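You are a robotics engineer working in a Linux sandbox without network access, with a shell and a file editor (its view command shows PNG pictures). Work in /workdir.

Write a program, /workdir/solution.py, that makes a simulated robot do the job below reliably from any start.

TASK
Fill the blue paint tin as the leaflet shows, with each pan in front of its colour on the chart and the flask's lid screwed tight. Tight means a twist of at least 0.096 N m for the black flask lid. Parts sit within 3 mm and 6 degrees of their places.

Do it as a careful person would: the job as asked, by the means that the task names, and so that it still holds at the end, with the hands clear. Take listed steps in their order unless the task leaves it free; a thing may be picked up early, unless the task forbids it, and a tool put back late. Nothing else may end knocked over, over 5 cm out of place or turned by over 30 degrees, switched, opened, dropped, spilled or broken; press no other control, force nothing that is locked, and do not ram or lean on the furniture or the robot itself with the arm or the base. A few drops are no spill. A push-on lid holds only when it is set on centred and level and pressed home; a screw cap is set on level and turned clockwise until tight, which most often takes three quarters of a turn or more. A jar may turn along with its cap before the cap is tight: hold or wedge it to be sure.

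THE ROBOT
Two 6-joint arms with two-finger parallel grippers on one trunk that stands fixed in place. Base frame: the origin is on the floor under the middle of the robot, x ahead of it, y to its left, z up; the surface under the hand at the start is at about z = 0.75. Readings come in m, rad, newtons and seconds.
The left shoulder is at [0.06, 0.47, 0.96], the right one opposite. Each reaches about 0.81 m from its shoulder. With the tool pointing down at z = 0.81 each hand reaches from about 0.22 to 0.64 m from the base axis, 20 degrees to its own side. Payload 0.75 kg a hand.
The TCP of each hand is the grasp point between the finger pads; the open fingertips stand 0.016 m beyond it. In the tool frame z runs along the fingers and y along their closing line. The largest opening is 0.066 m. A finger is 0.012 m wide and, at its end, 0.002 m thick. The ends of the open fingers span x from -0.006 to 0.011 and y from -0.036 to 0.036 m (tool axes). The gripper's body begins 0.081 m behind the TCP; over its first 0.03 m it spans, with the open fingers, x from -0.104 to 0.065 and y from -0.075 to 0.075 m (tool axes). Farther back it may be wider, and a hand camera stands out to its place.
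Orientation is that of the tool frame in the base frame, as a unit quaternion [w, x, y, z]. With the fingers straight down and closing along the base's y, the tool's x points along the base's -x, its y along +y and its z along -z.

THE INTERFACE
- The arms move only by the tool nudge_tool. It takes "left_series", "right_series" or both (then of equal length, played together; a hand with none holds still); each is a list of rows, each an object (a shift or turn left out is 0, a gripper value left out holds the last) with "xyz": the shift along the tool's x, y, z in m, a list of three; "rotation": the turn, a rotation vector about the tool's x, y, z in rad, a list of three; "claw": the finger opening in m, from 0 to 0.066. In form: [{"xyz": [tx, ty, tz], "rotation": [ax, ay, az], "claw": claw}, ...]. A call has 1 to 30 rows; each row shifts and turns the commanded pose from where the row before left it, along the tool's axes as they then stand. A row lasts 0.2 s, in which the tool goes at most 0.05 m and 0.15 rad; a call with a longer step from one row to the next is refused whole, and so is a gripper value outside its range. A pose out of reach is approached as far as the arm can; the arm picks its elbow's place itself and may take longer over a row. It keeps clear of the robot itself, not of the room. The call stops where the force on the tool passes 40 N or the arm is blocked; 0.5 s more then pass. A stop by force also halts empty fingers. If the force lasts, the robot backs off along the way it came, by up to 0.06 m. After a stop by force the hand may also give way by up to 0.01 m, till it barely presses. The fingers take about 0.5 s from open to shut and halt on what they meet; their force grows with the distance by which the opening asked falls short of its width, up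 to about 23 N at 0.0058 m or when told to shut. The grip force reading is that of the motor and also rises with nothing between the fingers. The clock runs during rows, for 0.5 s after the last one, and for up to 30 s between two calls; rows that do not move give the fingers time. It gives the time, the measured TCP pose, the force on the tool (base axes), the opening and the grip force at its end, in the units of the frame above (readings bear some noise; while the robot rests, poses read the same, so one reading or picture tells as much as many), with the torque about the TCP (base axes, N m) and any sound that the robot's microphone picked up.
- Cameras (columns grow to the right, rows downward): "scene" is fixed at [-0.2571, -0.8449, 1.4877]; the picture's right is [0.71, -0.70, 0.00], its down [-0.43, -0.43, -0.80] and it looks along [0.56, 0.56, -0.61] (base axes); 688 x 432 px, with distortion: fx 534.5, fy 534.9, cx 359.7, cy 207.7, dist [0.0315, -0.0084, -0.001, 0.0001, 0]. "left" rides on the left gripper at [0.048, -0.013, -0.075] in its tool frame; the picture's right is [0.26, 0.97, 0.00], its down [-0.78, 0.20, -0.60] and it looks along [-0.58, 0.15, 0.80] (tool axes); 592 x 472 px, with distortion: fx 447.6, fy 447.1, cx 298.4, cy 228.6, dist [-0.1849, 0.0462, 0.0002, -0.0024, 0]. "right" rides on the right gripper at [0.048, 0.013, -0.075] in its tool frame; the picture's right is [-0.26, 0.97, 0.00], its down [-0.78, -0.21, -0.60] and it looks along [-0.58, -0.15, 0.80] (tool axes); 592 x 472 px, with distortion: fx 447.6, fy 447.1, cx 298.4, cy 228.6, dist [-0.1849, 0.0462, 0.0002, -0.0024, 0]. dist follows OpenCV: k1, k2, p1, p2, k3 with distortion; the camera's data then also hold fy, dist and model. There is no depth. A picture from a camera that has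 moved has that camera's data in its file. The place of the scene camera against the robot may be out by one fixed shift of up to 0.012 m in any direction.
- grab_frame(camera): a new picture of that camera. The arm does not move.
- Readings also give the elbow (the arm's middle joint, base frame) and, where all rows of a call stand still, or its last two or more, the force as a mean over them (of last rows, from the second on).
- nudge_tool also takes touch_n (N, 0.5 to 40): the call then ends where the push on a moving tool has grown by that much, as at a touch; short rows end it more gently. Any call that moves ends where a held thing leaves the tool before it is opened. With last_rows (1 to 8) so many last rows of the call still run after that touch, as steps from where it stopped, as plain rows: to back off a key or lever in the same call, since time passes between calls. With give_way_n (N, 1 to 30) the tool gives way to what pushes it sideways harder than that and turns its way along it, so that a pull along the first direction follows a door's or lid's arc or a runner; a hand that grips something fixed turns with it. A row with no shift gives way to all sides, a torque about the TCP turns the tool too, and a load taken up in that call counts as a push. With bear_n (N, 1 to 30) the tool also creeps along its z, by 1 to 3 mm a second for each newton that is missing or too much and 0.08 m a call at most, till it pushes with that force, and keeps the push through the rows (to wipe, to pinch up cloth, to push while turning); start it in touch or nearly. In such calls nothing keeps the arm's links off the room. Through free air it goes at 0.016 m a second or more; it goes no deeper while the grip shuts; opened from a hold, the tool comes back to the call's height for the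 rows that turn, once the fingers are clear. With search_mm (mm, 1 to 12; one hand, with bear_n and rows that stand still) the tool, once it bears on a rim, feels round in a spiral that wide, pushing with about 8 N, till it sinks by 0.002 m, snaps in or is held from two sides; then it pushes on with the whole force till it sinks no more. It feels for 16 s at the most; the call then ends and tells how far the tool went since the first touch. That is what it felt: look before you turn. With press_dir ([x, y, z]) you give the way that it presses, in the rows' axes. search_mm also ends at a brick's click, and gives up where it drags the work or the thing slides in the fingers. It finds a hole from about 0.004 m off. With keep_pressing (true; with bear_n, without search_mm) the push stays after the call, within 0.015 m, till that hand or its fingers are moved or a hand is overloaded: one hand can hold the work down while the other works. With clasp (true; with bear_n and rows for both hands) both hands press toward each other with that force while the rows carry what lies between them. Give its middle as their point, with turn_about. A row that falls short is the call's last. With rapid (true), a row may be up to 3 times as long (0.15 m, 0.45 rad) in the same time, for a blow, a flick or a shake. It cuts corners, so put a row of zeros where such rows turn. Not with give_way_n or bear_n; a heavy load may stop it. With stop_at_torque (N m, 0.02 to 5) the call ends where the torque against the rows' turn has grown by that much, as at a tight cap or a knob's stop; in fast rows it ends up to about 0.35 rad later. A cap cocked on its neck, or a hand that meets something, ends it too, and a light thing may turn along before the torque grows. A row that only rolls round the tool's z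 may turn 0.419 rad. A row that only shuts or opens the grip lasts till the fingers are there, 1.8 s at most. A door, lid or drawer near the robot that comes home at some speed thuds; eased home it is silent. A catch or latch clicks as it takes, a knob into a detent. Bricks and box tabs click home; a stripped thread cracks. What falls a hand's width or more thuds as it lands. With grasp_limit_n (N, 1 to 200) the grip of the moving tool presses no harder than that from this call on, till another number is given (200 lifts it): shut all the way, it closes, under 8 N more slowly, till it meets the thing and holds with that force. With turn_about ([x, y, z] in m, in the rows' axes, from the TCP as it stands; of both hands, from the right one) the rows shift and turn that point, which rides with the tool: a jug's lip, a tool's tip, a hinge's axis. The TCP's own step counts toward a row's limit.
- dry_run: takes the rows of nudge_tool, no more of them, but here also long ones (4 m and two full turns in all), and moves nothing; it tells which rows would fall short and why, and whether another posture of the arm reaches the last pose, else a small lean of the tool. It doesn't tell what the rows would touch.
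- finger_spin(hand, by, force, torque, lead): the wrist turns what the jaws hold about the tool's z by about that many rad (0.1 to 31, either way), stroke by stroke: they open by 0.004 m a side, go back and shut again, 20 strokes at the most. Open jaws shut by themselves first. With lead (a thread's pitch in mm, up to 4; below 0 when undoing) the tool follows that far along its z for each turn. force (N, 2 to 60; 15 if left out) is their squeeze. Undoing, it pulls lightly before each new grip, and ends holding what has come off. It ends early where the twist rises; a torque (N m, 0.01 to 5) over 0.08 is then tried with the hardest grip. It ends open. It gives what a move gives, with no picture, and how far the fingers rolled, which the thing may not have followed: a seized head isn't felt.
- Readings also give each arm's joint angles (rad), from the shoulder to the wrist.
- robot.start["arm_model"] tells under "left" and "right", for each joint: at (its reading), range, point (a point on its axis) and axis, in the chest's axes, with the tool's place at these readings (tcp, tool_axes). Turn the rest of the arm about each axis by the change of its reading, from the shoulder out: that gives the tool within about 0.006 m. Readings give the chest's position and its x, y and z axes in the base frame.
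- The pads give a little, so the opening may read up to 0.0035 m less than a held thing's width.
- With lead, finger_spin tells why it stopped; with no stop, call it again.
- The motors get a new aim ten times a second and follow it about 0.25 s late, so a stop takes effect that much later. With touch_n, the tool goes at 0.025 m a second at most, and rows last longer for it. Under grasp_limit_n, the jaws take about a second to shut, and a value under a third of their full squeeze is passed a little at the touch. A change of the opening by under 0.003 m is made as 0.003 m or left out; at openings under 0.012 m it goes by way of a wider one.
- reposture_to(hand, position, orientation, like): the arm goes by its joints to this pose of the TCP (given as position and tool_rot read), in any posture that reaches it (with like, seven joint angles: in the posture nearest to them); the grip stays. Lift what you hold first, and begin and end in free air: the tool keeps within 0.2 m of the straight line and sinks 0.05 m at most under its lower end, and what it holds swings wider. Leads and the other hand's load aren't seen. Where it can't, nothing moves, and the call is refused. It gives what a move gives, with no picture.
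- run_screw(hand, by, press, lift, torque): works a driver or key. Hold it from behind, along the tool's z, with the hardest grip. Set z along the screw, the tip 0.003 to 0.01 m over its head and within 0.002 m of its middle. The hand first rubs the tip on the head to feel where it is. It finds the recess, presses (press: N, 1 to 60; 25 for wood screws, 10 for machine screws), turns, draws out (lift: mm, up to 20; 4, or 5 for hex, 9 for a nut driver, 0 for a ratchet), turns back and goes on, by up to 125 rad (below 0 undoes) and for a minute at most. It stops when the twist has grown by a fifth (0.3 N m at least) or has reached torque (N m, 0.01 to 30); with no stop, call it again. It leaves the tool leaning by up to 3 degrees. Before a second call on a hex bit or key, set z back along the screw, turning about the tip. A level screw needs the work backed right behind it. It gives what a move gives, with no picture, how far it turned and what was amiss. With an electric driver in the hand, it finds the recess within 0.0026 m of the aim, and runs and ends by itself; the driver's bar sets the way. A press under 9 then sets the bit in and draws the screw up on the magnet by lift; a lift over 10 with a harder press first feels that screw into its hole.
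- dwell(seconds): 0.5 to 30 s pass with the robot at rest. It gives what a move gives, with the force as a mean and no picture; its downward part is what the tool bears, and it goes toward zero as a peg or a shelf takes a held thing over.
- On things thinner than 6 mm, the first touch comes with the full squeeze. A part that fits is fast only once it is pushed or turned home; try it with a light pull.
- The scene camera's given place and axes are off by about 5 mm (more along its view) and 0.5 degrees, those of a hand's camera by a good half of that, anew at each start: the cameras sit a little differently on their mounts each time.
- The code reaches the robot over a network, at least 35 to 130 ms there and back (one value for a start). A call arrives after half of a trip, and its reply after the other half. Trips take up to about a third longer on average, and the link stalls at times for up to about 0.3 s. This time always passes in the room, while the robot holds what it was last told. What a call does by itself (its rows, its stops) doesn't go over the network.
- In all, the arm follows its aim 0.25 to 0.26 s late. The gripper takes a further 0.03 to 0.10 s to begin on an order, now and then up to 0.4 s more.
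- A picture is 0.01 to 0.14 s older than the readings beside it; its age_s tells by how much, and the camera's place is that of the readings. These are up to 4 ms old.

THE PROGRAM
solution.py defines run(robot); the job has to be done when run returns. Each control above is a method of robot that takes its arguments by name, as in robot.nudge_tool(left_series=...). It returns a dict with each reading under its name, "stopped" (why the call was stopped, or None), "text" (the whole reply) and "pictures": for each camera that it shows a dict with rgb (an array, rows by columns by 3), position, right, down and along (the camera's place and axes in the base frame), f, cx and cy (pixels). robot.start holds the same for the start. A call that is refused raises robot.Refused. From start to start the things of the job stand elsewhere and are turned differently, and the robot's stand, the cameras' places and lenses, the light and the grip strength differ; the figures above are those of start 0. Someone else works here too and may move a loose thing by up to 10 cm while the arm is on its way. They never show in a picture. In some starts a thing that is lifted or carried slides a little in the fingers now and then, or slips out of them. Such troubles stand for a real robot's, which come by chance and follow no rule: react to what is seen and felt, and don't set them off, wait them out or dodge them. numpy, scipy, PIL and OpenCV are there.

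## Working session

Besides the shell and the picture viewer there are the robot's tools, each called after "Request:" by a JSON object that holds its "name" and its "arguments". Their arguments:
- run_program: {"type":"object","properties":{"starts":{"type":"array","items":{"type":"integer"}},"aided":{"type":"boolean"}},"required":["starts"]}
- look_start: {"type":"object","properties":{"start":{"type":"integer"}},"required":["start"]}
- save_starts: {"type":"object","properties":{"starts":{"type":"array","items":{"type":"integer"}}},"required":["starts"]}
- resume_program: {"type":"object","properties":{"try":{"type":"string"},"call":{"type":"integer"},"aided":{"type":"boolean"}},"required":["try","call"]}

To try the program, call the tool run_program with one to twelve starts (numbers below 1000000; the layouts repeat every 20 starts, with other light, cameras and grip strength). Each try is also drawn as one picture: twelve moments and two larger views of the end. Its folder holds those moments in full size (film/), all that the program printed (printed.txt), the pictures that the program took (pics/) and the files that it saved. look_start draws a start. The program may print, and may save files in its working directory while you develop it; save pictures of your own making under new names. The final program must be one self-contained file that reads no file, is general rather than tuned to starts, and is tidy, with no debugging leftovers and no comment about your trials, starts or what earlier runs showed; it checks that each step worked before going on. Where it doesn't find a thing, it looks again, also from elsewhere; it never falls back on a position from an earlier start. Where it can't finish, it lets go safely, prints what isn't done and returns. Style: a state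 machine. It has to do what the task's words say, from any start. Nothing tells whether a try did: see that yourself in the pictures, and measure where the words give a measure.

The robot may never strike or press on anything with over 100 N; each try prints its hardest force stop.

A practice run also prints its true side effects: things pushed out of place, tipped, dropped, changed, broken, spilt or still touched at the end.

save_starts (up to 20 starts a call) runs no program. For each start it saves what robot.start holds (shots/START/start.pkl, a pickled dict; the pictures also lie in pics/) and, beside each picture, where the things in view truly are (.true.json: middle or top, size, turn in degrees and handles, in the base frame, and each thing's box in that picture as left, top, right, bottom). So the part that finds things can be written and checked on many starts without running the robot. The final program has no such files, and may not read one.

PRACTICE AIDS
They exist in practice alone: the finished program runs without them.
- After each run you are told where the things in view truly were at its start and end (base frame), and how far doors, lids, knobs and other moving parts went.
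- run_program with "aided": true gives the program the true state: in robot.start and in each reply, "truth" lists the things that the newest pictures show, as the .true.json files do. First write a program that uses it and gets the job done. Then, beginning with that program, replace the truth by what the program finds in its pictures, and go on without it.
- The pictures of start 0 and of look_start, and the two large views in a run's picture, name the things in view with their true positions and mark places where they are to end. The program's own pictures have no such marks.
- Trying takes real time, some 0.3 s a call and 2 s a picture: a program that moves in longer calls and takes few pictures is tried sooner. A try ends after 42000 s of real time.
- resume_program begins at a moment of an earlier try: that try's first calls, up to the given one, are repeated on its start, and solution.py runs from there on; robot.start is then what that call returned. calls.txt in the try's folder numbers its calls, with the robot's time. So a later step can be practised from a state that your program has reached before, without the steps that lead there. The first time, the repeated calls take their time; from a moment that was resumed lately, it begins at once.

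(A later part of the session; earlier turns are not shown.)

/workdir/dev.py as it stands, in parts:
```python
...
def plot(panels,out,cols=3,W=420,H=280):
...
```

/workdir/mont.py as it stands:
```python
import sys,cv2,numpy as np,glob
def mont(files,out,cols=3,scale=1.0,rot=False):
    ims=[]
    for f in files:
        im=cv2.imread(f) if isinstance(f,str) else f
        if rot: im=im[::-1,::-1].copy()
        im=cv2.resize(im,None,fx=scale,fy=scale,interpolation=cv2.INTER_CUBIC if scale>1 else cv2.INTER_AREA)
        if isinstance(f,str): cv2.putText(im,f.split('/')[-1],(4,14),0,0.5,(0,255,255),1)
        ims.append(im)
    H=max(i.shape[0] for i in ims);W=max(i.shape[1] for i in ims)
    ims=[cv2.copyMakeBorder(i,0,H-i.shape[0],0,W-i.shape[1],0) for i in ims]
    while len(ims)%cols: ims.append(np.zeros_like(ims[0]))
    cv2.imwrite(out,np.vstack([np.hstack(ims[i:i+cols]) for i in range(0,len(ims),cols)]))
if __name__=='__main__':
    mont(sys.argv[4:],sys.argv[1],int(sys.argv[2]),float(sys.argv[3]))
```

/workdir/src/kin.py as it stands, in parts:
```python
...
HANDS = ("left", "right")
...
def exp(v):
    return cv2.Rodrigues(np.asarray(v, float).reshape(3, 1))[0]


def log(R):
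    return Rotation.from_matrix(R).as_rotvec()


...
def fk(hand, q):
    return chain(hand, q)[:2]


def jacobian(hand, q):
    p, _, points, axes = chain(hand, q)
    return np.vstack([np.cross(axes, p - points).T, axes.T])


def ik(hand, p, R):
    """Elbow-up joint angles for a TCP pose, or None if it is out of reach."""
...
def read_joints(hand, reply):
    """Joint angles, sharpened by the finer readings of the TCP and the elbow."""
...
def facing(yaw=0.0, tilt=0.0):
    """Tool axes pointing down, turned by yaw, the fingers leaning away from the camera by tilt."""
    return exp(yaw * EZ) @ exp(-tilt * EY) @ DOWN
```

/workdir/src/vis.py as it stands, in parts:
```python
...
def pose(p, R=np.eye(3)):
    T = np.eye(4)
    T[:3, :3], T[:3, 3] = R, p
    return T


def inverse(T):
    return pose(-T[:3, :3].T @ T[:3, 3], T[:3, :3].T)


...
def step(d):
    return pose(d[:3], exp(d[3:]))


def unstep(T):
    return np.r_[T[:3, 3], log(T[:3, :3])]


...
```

```bash
cd /workdir; cat > src/exp4.py <<'E'
import pickle
def run(robot):
    st=robot.start
    cmd={h:pose(*fk(h,read_joints(h,st))) for h in HANDS}
    LOG=[]
    def move(h,T,n=None,still=0,claw=None,tag=None,**kx):
        T0=cmd[h].copy();d=T[:3,3]-T0[:3,3];rv=log(T0[:3,:3].T@T[:3,:3])
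        n=n or int(max(1,np.ceil(np.linalg.norm(d)/0.03),np.ceil(np.linalg.norm(rv)/0.12)))
        rows=[]
        for i in range(1,n+1):
            G=pose(T0[:3,3]+d*i/n,T0[:3,:3]@exp(rv*i/n))
            s=np.round(unstep(inverse(cmd[h])@G),4);cmd[h]=cmd[h]@step(s)
            rows.append({'xyz':s[:3].tolist(),'rotation':s[3:].tolist()})
            if claw is not None: rows[-1]['claw']=claw
        r=robot.nudge_tool(**{h+'_series':rows+[{}]*still},**kx)
        LOG.append(dict(h=h,cmd=cmd[h].copy(),r=r,tag=tag))
        return r
    def pic(h): LOG[-1]['pic']=robot.grab_frame(camera=h)['pictures'][h]
    o=np.array([0.402,0.05,0])
    move('right',pose([0.36,-0.22,1.0],facing()))
    R=facing(-np.pi/2);p=o+[0.02,0.07,0.84]
    move('left',pose(p,R))
    for d,n,nm in (([0,0,0.03],2,'z30'),([0,0,0.03],15,'z30slow'),([0.02,0.02,0],2,'xy20'),([0.002,0,0],1,'x2')):
        for i in range(6):
            move('left',pose(p+d,R),n,2,tag=nm+'+');move('left',pose(p,R),n,2,tag=nm+'-')
    for g in (0.066,0.05,0.04,0.03,0.015,0.0):
        move('left',pose(p,R),1,3,g,tag='gap');pic('left')
    for dp,yaw,tilt in (([0.115,0.21,0.81],-90,0),([0.115,0.26,0.86],-90,0),([0.09,0.2,0.87],0,0),([0.03,0.19,0.8],-90,0),([-0.02,0.21,0.8],-90,15),([0.0,0.2,0.9],-45,0)):
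        move('left',pose(o+dp,facing(np.radians(yaw),np.radians(tilt))),still=2,claw=0.066,tag='view');pic('left')
    move('left',pose(o+[0,0.3,0.95],facing()))
    for dp,yaw,tilt in (([0.11,-0.2,0.87],90,0),([0.115,-0.175,0.83],90,0),([0.115,-0.175,0.83],60,10),([0.115,-0.24,0.81],45,0),([0.115,-0.21,0.83],0,0),([0.0,-0.1,0.83],90,10),([0.03,-0.2,0.9],45,0),([0.03,-0.18,0.8],90,0)):
        move('right',pose(o+dp,facing(np.radians(yaw),np.radians(tilt))),still=2,claw=0.066,tag='view');pic('right')
    for g in (0.066,0.05,0.04,0.03,0.015,0.0):
        move('right',pose(o+[0.015,-0.03,0.84],facing(np.pi/2,0.15)),still=3,claw=g,tag='gap');pic('right')
    pickle.dump(LOG,open('log.pkl','wb'))
E
cat src/kin.py src/vis.py src/exp4.py > solution.py
```

```text
(no output)
```

Request:
{"name": "run_program", "arguments": {"starts": [2], "aided": true}}

```text
start 2: the program ran to its end; ended at 162 s after 103 calls; force stops 0; side effects: none; picture: runs/009_start2/film.png
truly, at the start (base frame, m): yellow paint pan middle [0.383, -0.175, 0.762], turned -85.0 degrees; orange paint pan middle [0.443, 0.215, 0.762], turned -97.0 degrees; red paint pan middle [0.443, -0.115, 0.762], turned -87.0 degrees; purple paint pan middle [0.383, 0.275, 0.762], turned -90.0 degrees; blue paint pan middle [0.383, -0.115, 0.762], turned -94.0 degrees; teal paint pan middle [0.443, 0.275, 0.762], turned -82.0 degrees; green paint pan middle [0.368, 0.197, 0.762], turned 58.0 degrees; brown paint pan middle [0.443, -0.175, 0.762], turned -84.0 degrees; red travel brush middle [0.517, 0.258, 0.77], turned -32.0 degrees; square water flask middle [0.517, -0.125, 0.774], turned -90.0 degrees; black flask lid middle [0.517, -0.195, 0.763], turned -90.0 degrees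; blue paint tin middle [0.402, 0.05, 0.769], turned -90.0 degrees; paint parts board middle [0.455, 0.05, 0.761], turned -90.0 degrees; paint tin lid middle [0.506, 0.05, 0.762], turned to 180.0 degrees (shut 0.0, open 180.0); paint rag middle [0.683, 0.122, 0.759], its own corners [[0.762, 0.178, 0.754], [0.776, 0.094, 0.753], [0.624, 0.027, 0.753], [0.599, 0.191, 0.754]], 80% lying open
truly, at the end (base frame, m): yellow paint pan middle [0.383, -0.175, 0.762], turned -85.0 degrees; orange paint pan middle [0.443, 0.215, 0.762], turned -97.0 degrees; red paint pan middle [0.443, -0.115, 0.762], turned -87.0 degrees; purple paint pan middle [0.383, 0.275, 0.762], turned -90.0 degrees; blue paint pan middle [0.383, -0.115, 0.762], turned -94.0 degrees; teal paint pan middle [0.443, 0.275, 0.762], turned -82.0 degrees; green paint pan middle [0.368, 0.197, 0.762], turned 58.0 degrees; brown paint pan middle [0.443, -0.175, 0.762], turned -84.0 degrees; red travel brush middle [0.517, 0.258, 0.77], turned -32.0 degrees; square water flask middle [0.517, -0.125, 0.774], turned -90.0 degrees; black flask lid middle [0.517, -0.195, 0.763], turned -90.0 degrees; blue paint tin middle [0.402, 0.05, 0.769], turned -90.0 degrees; paint parts board middle [0.455, 0.05, 0.761], turned -90.0 degrees; paint tin lid middle [0.506, 0.05, 0.762], turned to 180.0 degrees (shut 0.0, open 180.0); paint rag middle [0.683, 0.122, 0.759], its own corners [[0.762, 0.178, 0.754], [0.776, 0.094, 0.753], [0.624, 0.027, 0.753], [0.599, 0.191, 0.754]], 80% lying open; watercolour block middle [0.69, -0.065, 0.754], turned -90.0 degrees
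truly, parts that move: paint tin lid turns from 0 (shut) to 180 (open) degrees: 180 at the start, 180 to 180 on the way, 180 at the end
```

```bash
cd /workdir; cat > /tmp/t.py <<'E'
import sys; sys.path.insert(0,'/workdir')
from dev import *; from kin import *
f=sorted(glob.glob('runs/*/log.pkl'))[-1];print(f)
L=pickle.load(open(f,'rb'))
np.set_printoptions(precision=1,floatmode='fixed')
rows=[]
for l in L:
    h=l['h'];q=read_joints(h,l['r']);p,R=fk(h,q);pc,Rc=l['cmd'][:3,3],l['cmd'][:3,:3];qc=ik(h,pc,Rc)
    if qc is not None: rows.append((str(l['tag']),' '.join(map(str,(h[0],(q-qc)*1000,(p-pc)*1000,l['r'][h+'_finger_gap'])))))
for t,s in sorted(rows,key=lambda a:a[0]): print('%-9s'%t,s)
E
python3 /tmp/t.py
```

```text
runs/009_start2/log.pkl
None      r [  6.0   5.3 -12.2   2.2  10.6   8.8] [-0.9  2.9  1.5] 0.0659
None      l [ 4.8 -3.0  1.2  1.2  7.7  6.7] [-2.9 -0.8  1.2] 0.0659
None      l [  1.8  14.0  -4.3  12.0  -1.7 -11.8] [ 0.4 -3.2 -3.9] 0.0659
gap       l [ -1.3   4.8 -12.4   2.4  10.7  -3.0] [ 1.0 -0.7  1.0] 0.0659
gap       l [ -1.1   4.9 -12.5   0.1   7.9  -3.8] [ 1.7 -0.9  1.0] 0.0499
gap       l [-1.4  4.6 -6.2  3.6  9.9 -3.3] [-0.3  0.4 -0.6] 0.0402
gap       l [-1.5  4.8 -6.7  2.2 11.2 -3.1] [-0.2  0.7 -0.5] 0.03
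gap       l [-1.2  4.6 -6.3  3.8  0.6 -3.3] [ 0.9 -1.0 -0.6] 0.0148
gap       l [-1.2  4.8 -6.3  3.7  9.6 -3.3] [-0.4  0.3 -0.7] 0.0
gap       r [-2.0  2.1 -8.5 -4.9 10.8 -4.7] [ 1.4 -1.6  1.1] 0.0659
gap       r [-2.0  1.9 -8.1 -5.5 13.2 -4.6] [ 1.2 -2.1  1.0] 0.0499
gap       r [ -2.0   8.0 -21.0  -5.8  22.4  -4.3] [ 1.5 -1.8  1.3] 0.0402
gap       r [ -2.0   8.0 -12.8  -3.8   9.5  -4.2] [ 1.6 -1.0 -1.0] 0.03
gap       r [ -1.9   8.2 -14.3  -3.7  16.6  -4.6] [ 0.9 -1.8 -0.8] 0.0148
gap       r [ -1.8   8.3 -13.8  -4.9  11.3  -4.5] [ 1.6 -1.2 -0.9] 0.0
view      l [-0.1 -5.7  9.3 10.8  3.3  0.3] [-3.5 -0.4  0.4] 0.0659
view      l [  2.5  23.4 -13.2  12.1   1.6   0.2] [ 0.3 -3.7 -7.8] 0.0659
view      l [ -6.5  21.7   3.5  14.3   4.2 -16.6] [ -3.4   2.2 -11.4] 0.0659
view      l [ -2.4  10.8 -12.6   9.2   7.6  -2.2] [ 1.2 -1.2 -1.8] 0.0659
view      l [  6.9  12.9 -10.2   6.2   4.3   1.5] [-0.5 -3.8 -2.5] 0.0659
view      l [ -3.9  11.1   8.9  11.3  -2.6 -14.7] [-2.9  1.3 -6.9] 0.0659
view      r [ 8.9 -5.9 10.2  2.6 -0.9  7.4] [-4.7  3.3  0.2] 0.0659
view      r [-1.1  0.3 -5.4  2.6 10.3 -5.3] [-0.5 -0.5  1.4] 0.0659
view      r [  5.6  27.1 -17.7   4.7  12.6  -8.2] [ -3.2   2.8 -10.3] 0.0659
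view      r [  6.2  17.4 -21.0   7.0  14.8  -6.7] [-1.6  4.5 -3.5] 0.0659
view      r [-4.0 -4.0  8.6  7.2 -1.7 -6.0] [-0.8 -1.6 -0.3] 0.0659
view      r [ -5.4  25.6 -14.3  -2.6   6.7   5.0] [ 2.4 -2.2 -9.8] 0.0659
view      r [ 2.7 27.0 -5.5  1.8  7.9 -9.4] [ -2.4   0.1 -11.7] 0.0659
view      r [ -6.0  -3.3 -11.4   2.6  15.0   2.4] [ 2.8 -0.9  4.6] 0.0659
x2+       l [ 1.2  0.2 -6.2  2.0  6.4 -2.7] [-0.2 -1.2  1.6] 0.0659
x2+       l [ 1.4  0.2 -6.2  1.8  6.4 -1.4] [-0.2 -1.2  1.6] 0.0659
x2+       l [ 1.4  0.3 -5.8  1.8  6.3 -1.4] [-0.3 -1.1  1.4] 0.0659
x2+       l [ 1.3  0.3 -5.0  2.1  7.1  0.3] [-0.6 -0.9  1.2] 0.0659
x2+       l [ 1.2  0.4 -5.3  2.1  6.9 -0.4] [-0.5 -0.9  1.2] 0.0659
x2+       l [ 1.6  0.3 -4.2  2.3  8.3  0.3] [-1.1 -0.6  1.0] 0.0659
x2-       l [ -1.6   4.8 -14.6   2.0  10.0  -5.5] [ 1.8 -1.1  1.6] 0.0659
x2-       l [ -1.5   4.8 -14.2   2.1   8.0  -5.5] [ 2.0 -1.4  1.5] 0.0659
x2-       l [ -1.8   4.8 -13.2   2.7   7.2  -3.3] [ 1.9 -1.2  1.2] 0.0659
x2-       l [ -1.6   4.8 -13.2   2.1  10.5  -3.1] [ 1.4 -0.8  1.2] 0.0659
x2-       l [ -1.3   4.8 -12.8   2.4   9.3  -3.1] [ 1.4 -1.0  1.1] 0.0659
x2-       l [ -1.3   4.8 -12.4   2.4  10.7  -3.0] [ 1.0 -0.7  1.0] 0.0659
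xy20+     l [  2.6  -2.9 -10.5   2.2   7.6   3.3] [ 0.5 -2.7  4.4] 0.0659
xy20+     l [  4.5   2.1 -10.8   0.7  13.5   3.7] [-1.2 -2.1  1.9] 0.0659
xy20+     l [  4.4   1.9 -11.3   1.6   7.9   3.5] [-0.3 -3.1  2.1] 0.0659
xy20+     l [  3.0   1.7 -11.4   2.0  12.4   2.9] [-0.5 -2.0  2.3] 0.0659
xy20+     l [  3.8   2.2 -11.5   1.5  10.9   3.9] [-0.5 -2.5  2.0] 0.0659
xy20+     l [ 3.6  1.9 -8.8  1.7  7.0  3.8] [-0.5 -2.4  1.4] 0.0659
xy20-     l [ -1.1  -0.0 -16.4   1.8  11.1  -4.1] [ 2.3 -2.0  4.5] 0.0659
xy20-     l [ -1.1   4.9 -17.0   2.0  11.4  -5.3] [ 2.0 -1.6  2.2] 0.0659
xy20-     l [ -1.6   4.6 -16.8   2.2  10.6  -5.5] [ 2.2 -1.6  2.3] 0.0659
xy20-     l [  0.4   4.7 -17.0   2.5  14.5  -3.6] [ 1.0 -1.9  2.3] 0.0659
xy20-     l [ -0.4   4.7 -14.7   2.4  10.0  -3.3] [ 1.4 -1.7  1.7] 0.0659
xy20-     l [ -1.6   4.8 -14.6   2.0  10.0  -5.5] [ 1.8 -1.1  1.6] 0.0659
z30+      l [-0.8 24.4  1.3  3.2  4.6 -2.3] [ -2.8   2.4 -12.6] 0.0659
z30+      l [-0.4 19.7 10.5  2.5  0.9 -2.1] [ -4.0   3.5 -12.8] 0.0659
z30+      l [ 0.1 27.3 -4.9  1.7  8.6 -1.7] [ -2.3   1.7 -12.3] 0.0659
z30+      l [-0.8 23.2  2.8  2.6  4.3 -1.1] [ -2.9   2.7 -12.4] 0.0659
z30+      l [-0.7 24.4 -3.0  2.1  8.1 -1.0] [ -2.2   2.1 -11.4] 0.0659
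z30+      l [-0.3 26.1  0.4  2.8  4.6 -0.9] [ -2.8   2.2 -13.2] 0.0659
z30-      l [ -0.2  -3.3 -13.7   2.8   9.4  -2.1] [ 1.8 -2.3  5.4] 0.0659
z30-      l [ -0.2  -2.6 -16.6   3.1  10.9  -2.1] [ 2.1 -2.7  5.9] 0.0659
z30-      l [  0.2  -6.3 -11.1   2.0   9.7  -1.8] [ 1.4 -2.0  6.2] 0.0659
z30-      l [ -0.1  -3.3 -10.7   3.1   6.1  -2.1] [ 1.5 -2.2  4.6] 0.0659
z30-      l [ -0.5  -2.4 -14.9   2.9  10.0  -2.2] [ 2.0 -2.3  5.3] 0.0659
z30-      l [ -0.6  -2.7 -17.5   2.9  11.7  -2.2] [ 2.4 -2.6  6.2] 0.0659
z30slow+  l [-0.3 22.9  3.6  2.9  4.2 -0.9] [ -3.3   2.6 -12.5] 0.0659
z30slow+  l [-0.8 24.3  1.4  2.8  5.2 -1.1] [ -2.8   2.6 -12.6] 0.0659
z30slow+  l [-0.4 21.3  3.8  1.4  4.8 -0.7] [ -3.1   2.9 -11.7] 0.0659
z30slow+  l [-0.9 24.2 -0.5  2.8  7.6 -1.2] [ -2.7   2.5 -11.9] 0.0659
z30slow+  l [-0.4 23.4  2.5  2.7  4.4 -1.0] [ -3.0   2.5 -12.4] 0.0659
z30slow+  l [-0.5 23.4 -1.7  2.1  7.9 -0.9] [ -2.5   2.2 -11.2] 0.0659
z30slow-  l [ -0.3  -2.7 -12.3   3.1   7.4  -2.2] [ 1.7 -2.2  4.8] 0.0659
z30slow-  l [ -0.3  -1.5 -18.6   2.7  12.7  -2.1] [ 2.3 -2.7  5.9] 0.0659
z30slow-  l [ -0.5  -0.9 -18.3   2.7  11.5  -2.2] [ 2.5 -2.7  5.5] 0.0659
z30slow-  l [  0.6   0.2 -19.8   2.3  11.6  -1.7] [ 2.4 -3.3  5.3] 0.0659
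z30slow-  l [  0.7  -4.4 -14.3   2.3  10.7  -1.6] [ 1.6 -2.6  6.1] 0.0659
z30slow-  l [ -0.6  -1.7 -16.9   2.9  11.4  -2.3] [ 2.2 -2.5  5.5] 0.0659
```

```bash
cd /workdir; cat > /tmp/t.py <<'E'
import sys; sys.path.insert(0,'/workdir')
from dev import *; from kin import *
np.set_printoptions(precision=2,floatmode='fixed')
L=pickle.load(open('runs/009_start2/log.pkl','rb'))
D=[]
for l in L:
    h=l['h'];r=l['r'];q=read_joints(h,r);qc=ik(h,l['cmd'][:3,3],l['cmd'][:3,:3])
    if qc is None or h+'_mean force' not in r: continue
    tau=jacobian(h,q).T@np.r_[r[h+'_mean force'],r[h+'_wrist_torque']]
    D.append((h=='left',*((q-qc)*1000),*tau))
D=np.array(D);l=D[:,0]>0
plot([(f'j{j+1} tau vs err',[(D[l,1+j],D[l,7+j],0),(D[~l,1+j],D[~l,7+j],0)]) for j in range(6)],'v/a.png')
E
python3 /tmp/t.py; cd runs/009_start2/pics; F=($(ls *.png | grep -v ^000)); echo ${F[@]}; python3 /workdir/mont.py /workdir/v/b.png 4 0.75 ${F[@]:6:14} ${F[22]} ${F[24]}
```

```text
067_left.png 069_left.png 072_left.png 074_left.png 076_left.png 078_left.png 081_left.png 083_left.png 085_left.png 088_left.png 090_left.png 092_left.png 096_right.png 098_right.png 100_right.png 102_right.png 105_right.png 107_right.png 109_right.png 112_right.png 114_right.png 116_right.png 118_right.png 120_right.png 123_right.png 125_right.png
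```

View /workdir/v/a.png

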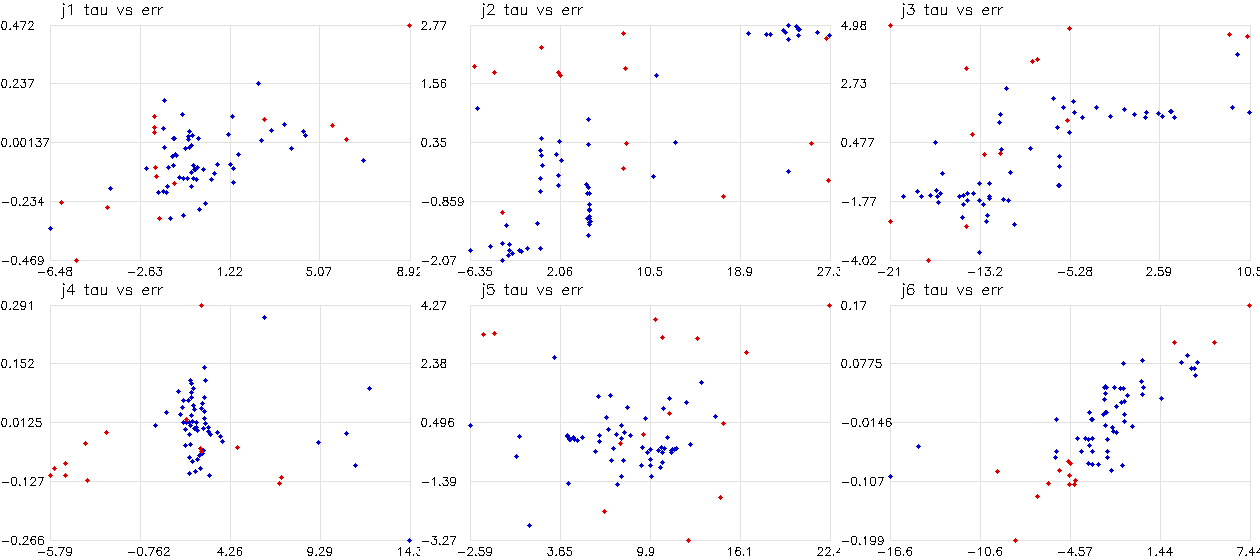

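View /workdir/v/b.png

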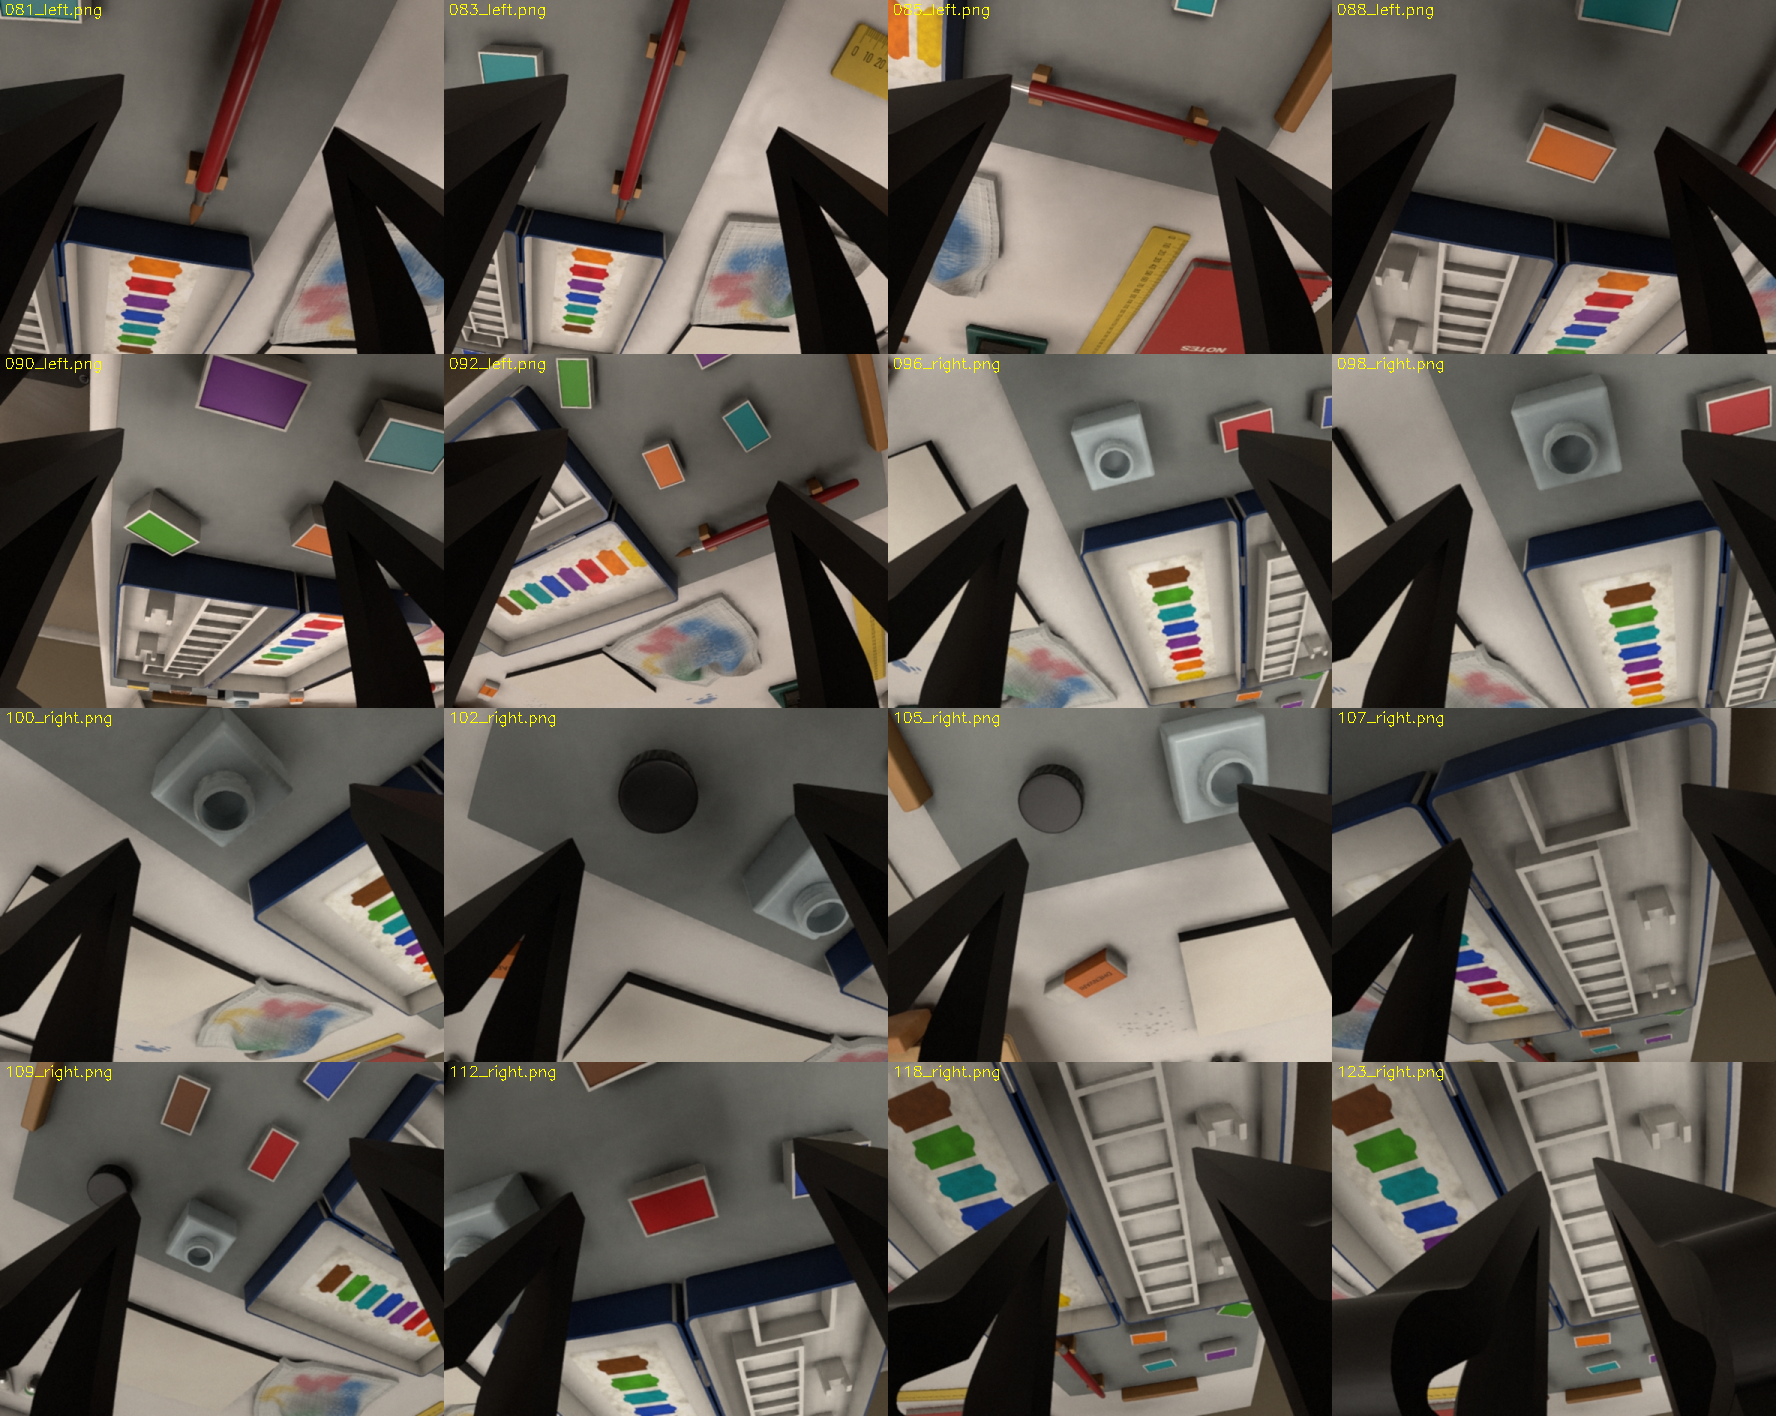

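```bash
cd /workdir; ls -la . src runs v | head -120; cat src/kin.py
```

```text
.:
total 80
drwxr-xr-x  8 agent agent  4096 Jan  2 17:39 .
drwxr-xr-x 22 root  root   4096 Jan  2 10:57 ..
-rw-r--r--  1 agent agent  4130 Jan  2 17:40 ba.pkl
-rw-r--r--  1 agent agent  2823 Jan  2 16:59 ba0.py
-rw-r--r--  1 agent agent  5228 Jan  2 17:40 ba1.py
-rw-r--r--  1 agent agent  2386 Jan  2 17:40 dev.py
-rw-r--r--  1 agent agent  1160 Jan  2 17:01 kin0.py
-rw-r--r--  1 agent agent   816 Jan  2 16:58 mont.py
drwxr-xr-x  2 agent agent  4096 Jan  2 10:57 pics
drwxr-xr-x 10 agent agent  4096 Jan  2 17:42 runs
drwxr-xr-x 22 agent agent  4096 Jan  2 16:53 shots
-rw-r--r--  1 agent agent 14751 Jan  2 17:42 solution.py
drwxr-xr-x  2 agent agent  4096 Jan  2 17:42 src
drwxr-xr-x  3 agent agent  4096 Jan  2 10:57 start0
drwxr-xr-x  2 agent agent  4096 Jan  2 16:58 v

runs:
total 40
drwxr-xr-x 10 agent agent 4096 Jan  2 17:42 .
drwxr-xr-x  8 agent agent 4096 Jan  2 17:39 ..
drwxr-xr-x  3 agent agent 4096 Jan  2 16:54 002_start2
drwxr-xr-x  4 agent agent 4096 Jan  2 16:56 003_start2
drwxr-xr-x  4 agent agent 4096 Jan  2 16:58 004_start2
drwxr-xr-x  4 agent agent 4096 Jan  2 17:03 005_start2
drwxr-xr-x  4 agent agent 4096 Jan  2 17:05 006_start2
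drwxr-xr-x  4 agent agent 4096 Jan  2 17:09 007_start2
drwxr-xr-x  4 agent agent 4096 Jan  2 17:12 008_start2
drwxr-xr-x  4 agent agent 4096 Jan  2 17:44 009_start2

src:
total 44
drwxr-xr-x 2 agent agent 4096 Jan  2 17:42 .
drwxr-xr-x 8 agent agent 4096 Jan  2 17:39 ..
-rw-r--r-- 1 agent agent 1397 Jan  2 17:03 exp1.py
-rw-r--r-- 1 agent agent 1919 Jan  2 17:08 exp2.py
-rw-r--r-- 1 agent agent 1361 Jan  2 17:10 exp3.py
-rw-r--r-- 1 agent agent 2227 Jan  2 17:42 exp4.py
-rw-r--r-- 1 agent agent 2998 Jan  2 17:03 kin.py
-rw-r--r-- 1 agent agent 1821 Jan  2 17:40 model.py
-rw-r--r-- 1 agent agent 9526 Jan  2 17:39 vis.py

v:
total 22920
drwxr-xr-x 2 agent agent    4096 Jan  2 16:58 .
drwxr-xr-x 8 agent agent    4096 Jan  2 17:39 ..
-rw-r--r-- 1 agent agent   51181 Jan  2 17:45 a.png
-rw-r--r-- 1 agent agent 3418678 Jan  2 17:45 b.png
-rw-r--r-- 1 agent agent 3834892 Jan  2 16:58 c.png
-rw-r--r-- 1 agent agent 1500603 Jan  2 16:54 leaf0.png
-rw-r--r-- 1 agent agent 2970182 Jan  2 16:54 left.png
-rw-r--r-- 1 agent agent 2887921 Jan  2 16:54 right.png
-rw-r--r-- 1 agent agent 2566204 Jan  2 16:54 sc0.png
-rw-r--r-- 1 agent agent 2781640 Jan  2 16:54 sc12.png
-rw-r--r-- 1 agent agent  786448 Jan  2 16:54 sc18.png
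-rw-r--r-- 1 agent agent 2637308 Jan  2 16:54 sc6.png
import numpy as np
import cv2
from scipy.spatial.transform import Rotation

HANDS = ("left", "right")
SIGN = {"left": -1.0, "right": 1.0}
SHOULDER = {"left": np.array([0.06, 0.47, 0.96]), "right": np.array([0.06, -0.47, 0.96])}
UPPER = np.array([0.05955, 0.0, 0.3])
FOREARM, HAND = 0.3, 0.1997
Q_LOW = np.array([-3.05, -1.81, 0.035, -3.05, -1.83, -3.05])
Q_HIGH = np.array([3.05, 1.22, 3.10, 3.05, 2.19, 3.05])
EX, EY, EZ = np.eye(3)
DOWN = np.diag([-1.0, 1.0, -1.0])


def exp(v):
    return cv2.Rodrigues(np.asarray(v, float).reshape(3, 1))[0]


def log(R):
    return Rotation.from_matrix(R).as_rotvec()


def wrap(a, period=2 * np.pi):
    return (a + period / 2) % period - period / 2


def chain(hand, q):
    """TCP position, tool axes, and each joint's point and axis."""
    s = SIGN[hand]
    R, p = np.eye(3), SHOULDER[hand]
    points, axes = [], []
    links = (0 * EZ, UPPER, 0 * EZ, FOREARM * EZ, 0 * EZ, HAND * EZ)
    for angle, axis, link in zip(q, (s * EZ, EY, EY, s * EZ, EY, s * EZ), links):
        points.append(p)
        axes.append(R @ axis)
        R = R @ exp(axis * angle)
        p = p + R @ link
    return p, R, np.array(points), np.array(axes)


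def fk(hand, q):
    return chain(hand, q)[:2]


def jacobian(hand, q):
    p, _, points, axes = chain(hand, q)
    return np.vstack([np.cross(axes, p - points).T, axes.T])


def ik(hand, p, R):
    """Elbow-up joint angles for a TCP pose, or None if it is out of reach."""
    s = SIGN[hand]
    w = p - HAND * R[:, 2] - SHOULDER[hand]
    upper, bend = np.hypot(UPPER[0], UPPER[2]), np.arctan2(UPPER[0], UPPER[2])
    c = (w @ w - upper ** 2 - FOREARM ** 2) / (2 * upper * FOREARM)
    if abs(c) > 1:
        return None
    elbow = np.arccos(c)
    q1 = s * np.arctan2(w[1], w[0])
    lean = np.arctan2(np.hypot(w[0], w[1]), w[2])
    q2 = lean - np.arctan2(FOREARM * np.sin(elbow), upper + FOREARM * c) - bend
    q3 = elbow + bend
    M = (exp(s * q1 * EZ) @ exp((q2 + q3) * EY)).T @ R
    q5 = np.arccos(np.clip(M[2, 2], -1, 1))
    return np.array([q1, q2, q3, s * np.arctan2(M[1, 2], M[0, 2]), q5, s * np.arctan2(M[2, 1], -M[2, 0])])


def read_joints(hand, reply):
    """Joint angles, sharpened by the finer readings of the TCP and the elbow."""
    q = np.delete(np.array(reply[hand + "_joint angles"], float), 2)
    p, R, points, axes = chain(hand, q)
    J = jacobian(hand, q)
    Je = np.cross(axes, points[2] - points).T * [1, 1, 0, 0, 0, 0]
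    w, x, y, z = reply[hand + "_tool_rot"]
    turn = log(Rotation.from_quat([x, y, z, w]).as_matrix() @ R.T)
    A = np.vstack([np.eye(6) / 6e-4, J[:3] / 1e-4, J[3:] / 7e-4, Je / 1e-4])
    b = np.r_[np.zeros(6), (reply[hand + "_position"] - p) / 1e-4, turn / 7e-4,
              (reply[hand + "_elbow"] - points[2]) / 1e-4]
    return q + np.linalg.lstsq(A, b, rcond=None)[0]


def facing(yaw=0.0, tilt=0.0):
    """Tool axes pointing down, turned by yaw, the fingers leaning away from the camera by tilt."""
    return exp(yaw * EZ) @ exp(-tilt * EY) @ DOWN
```

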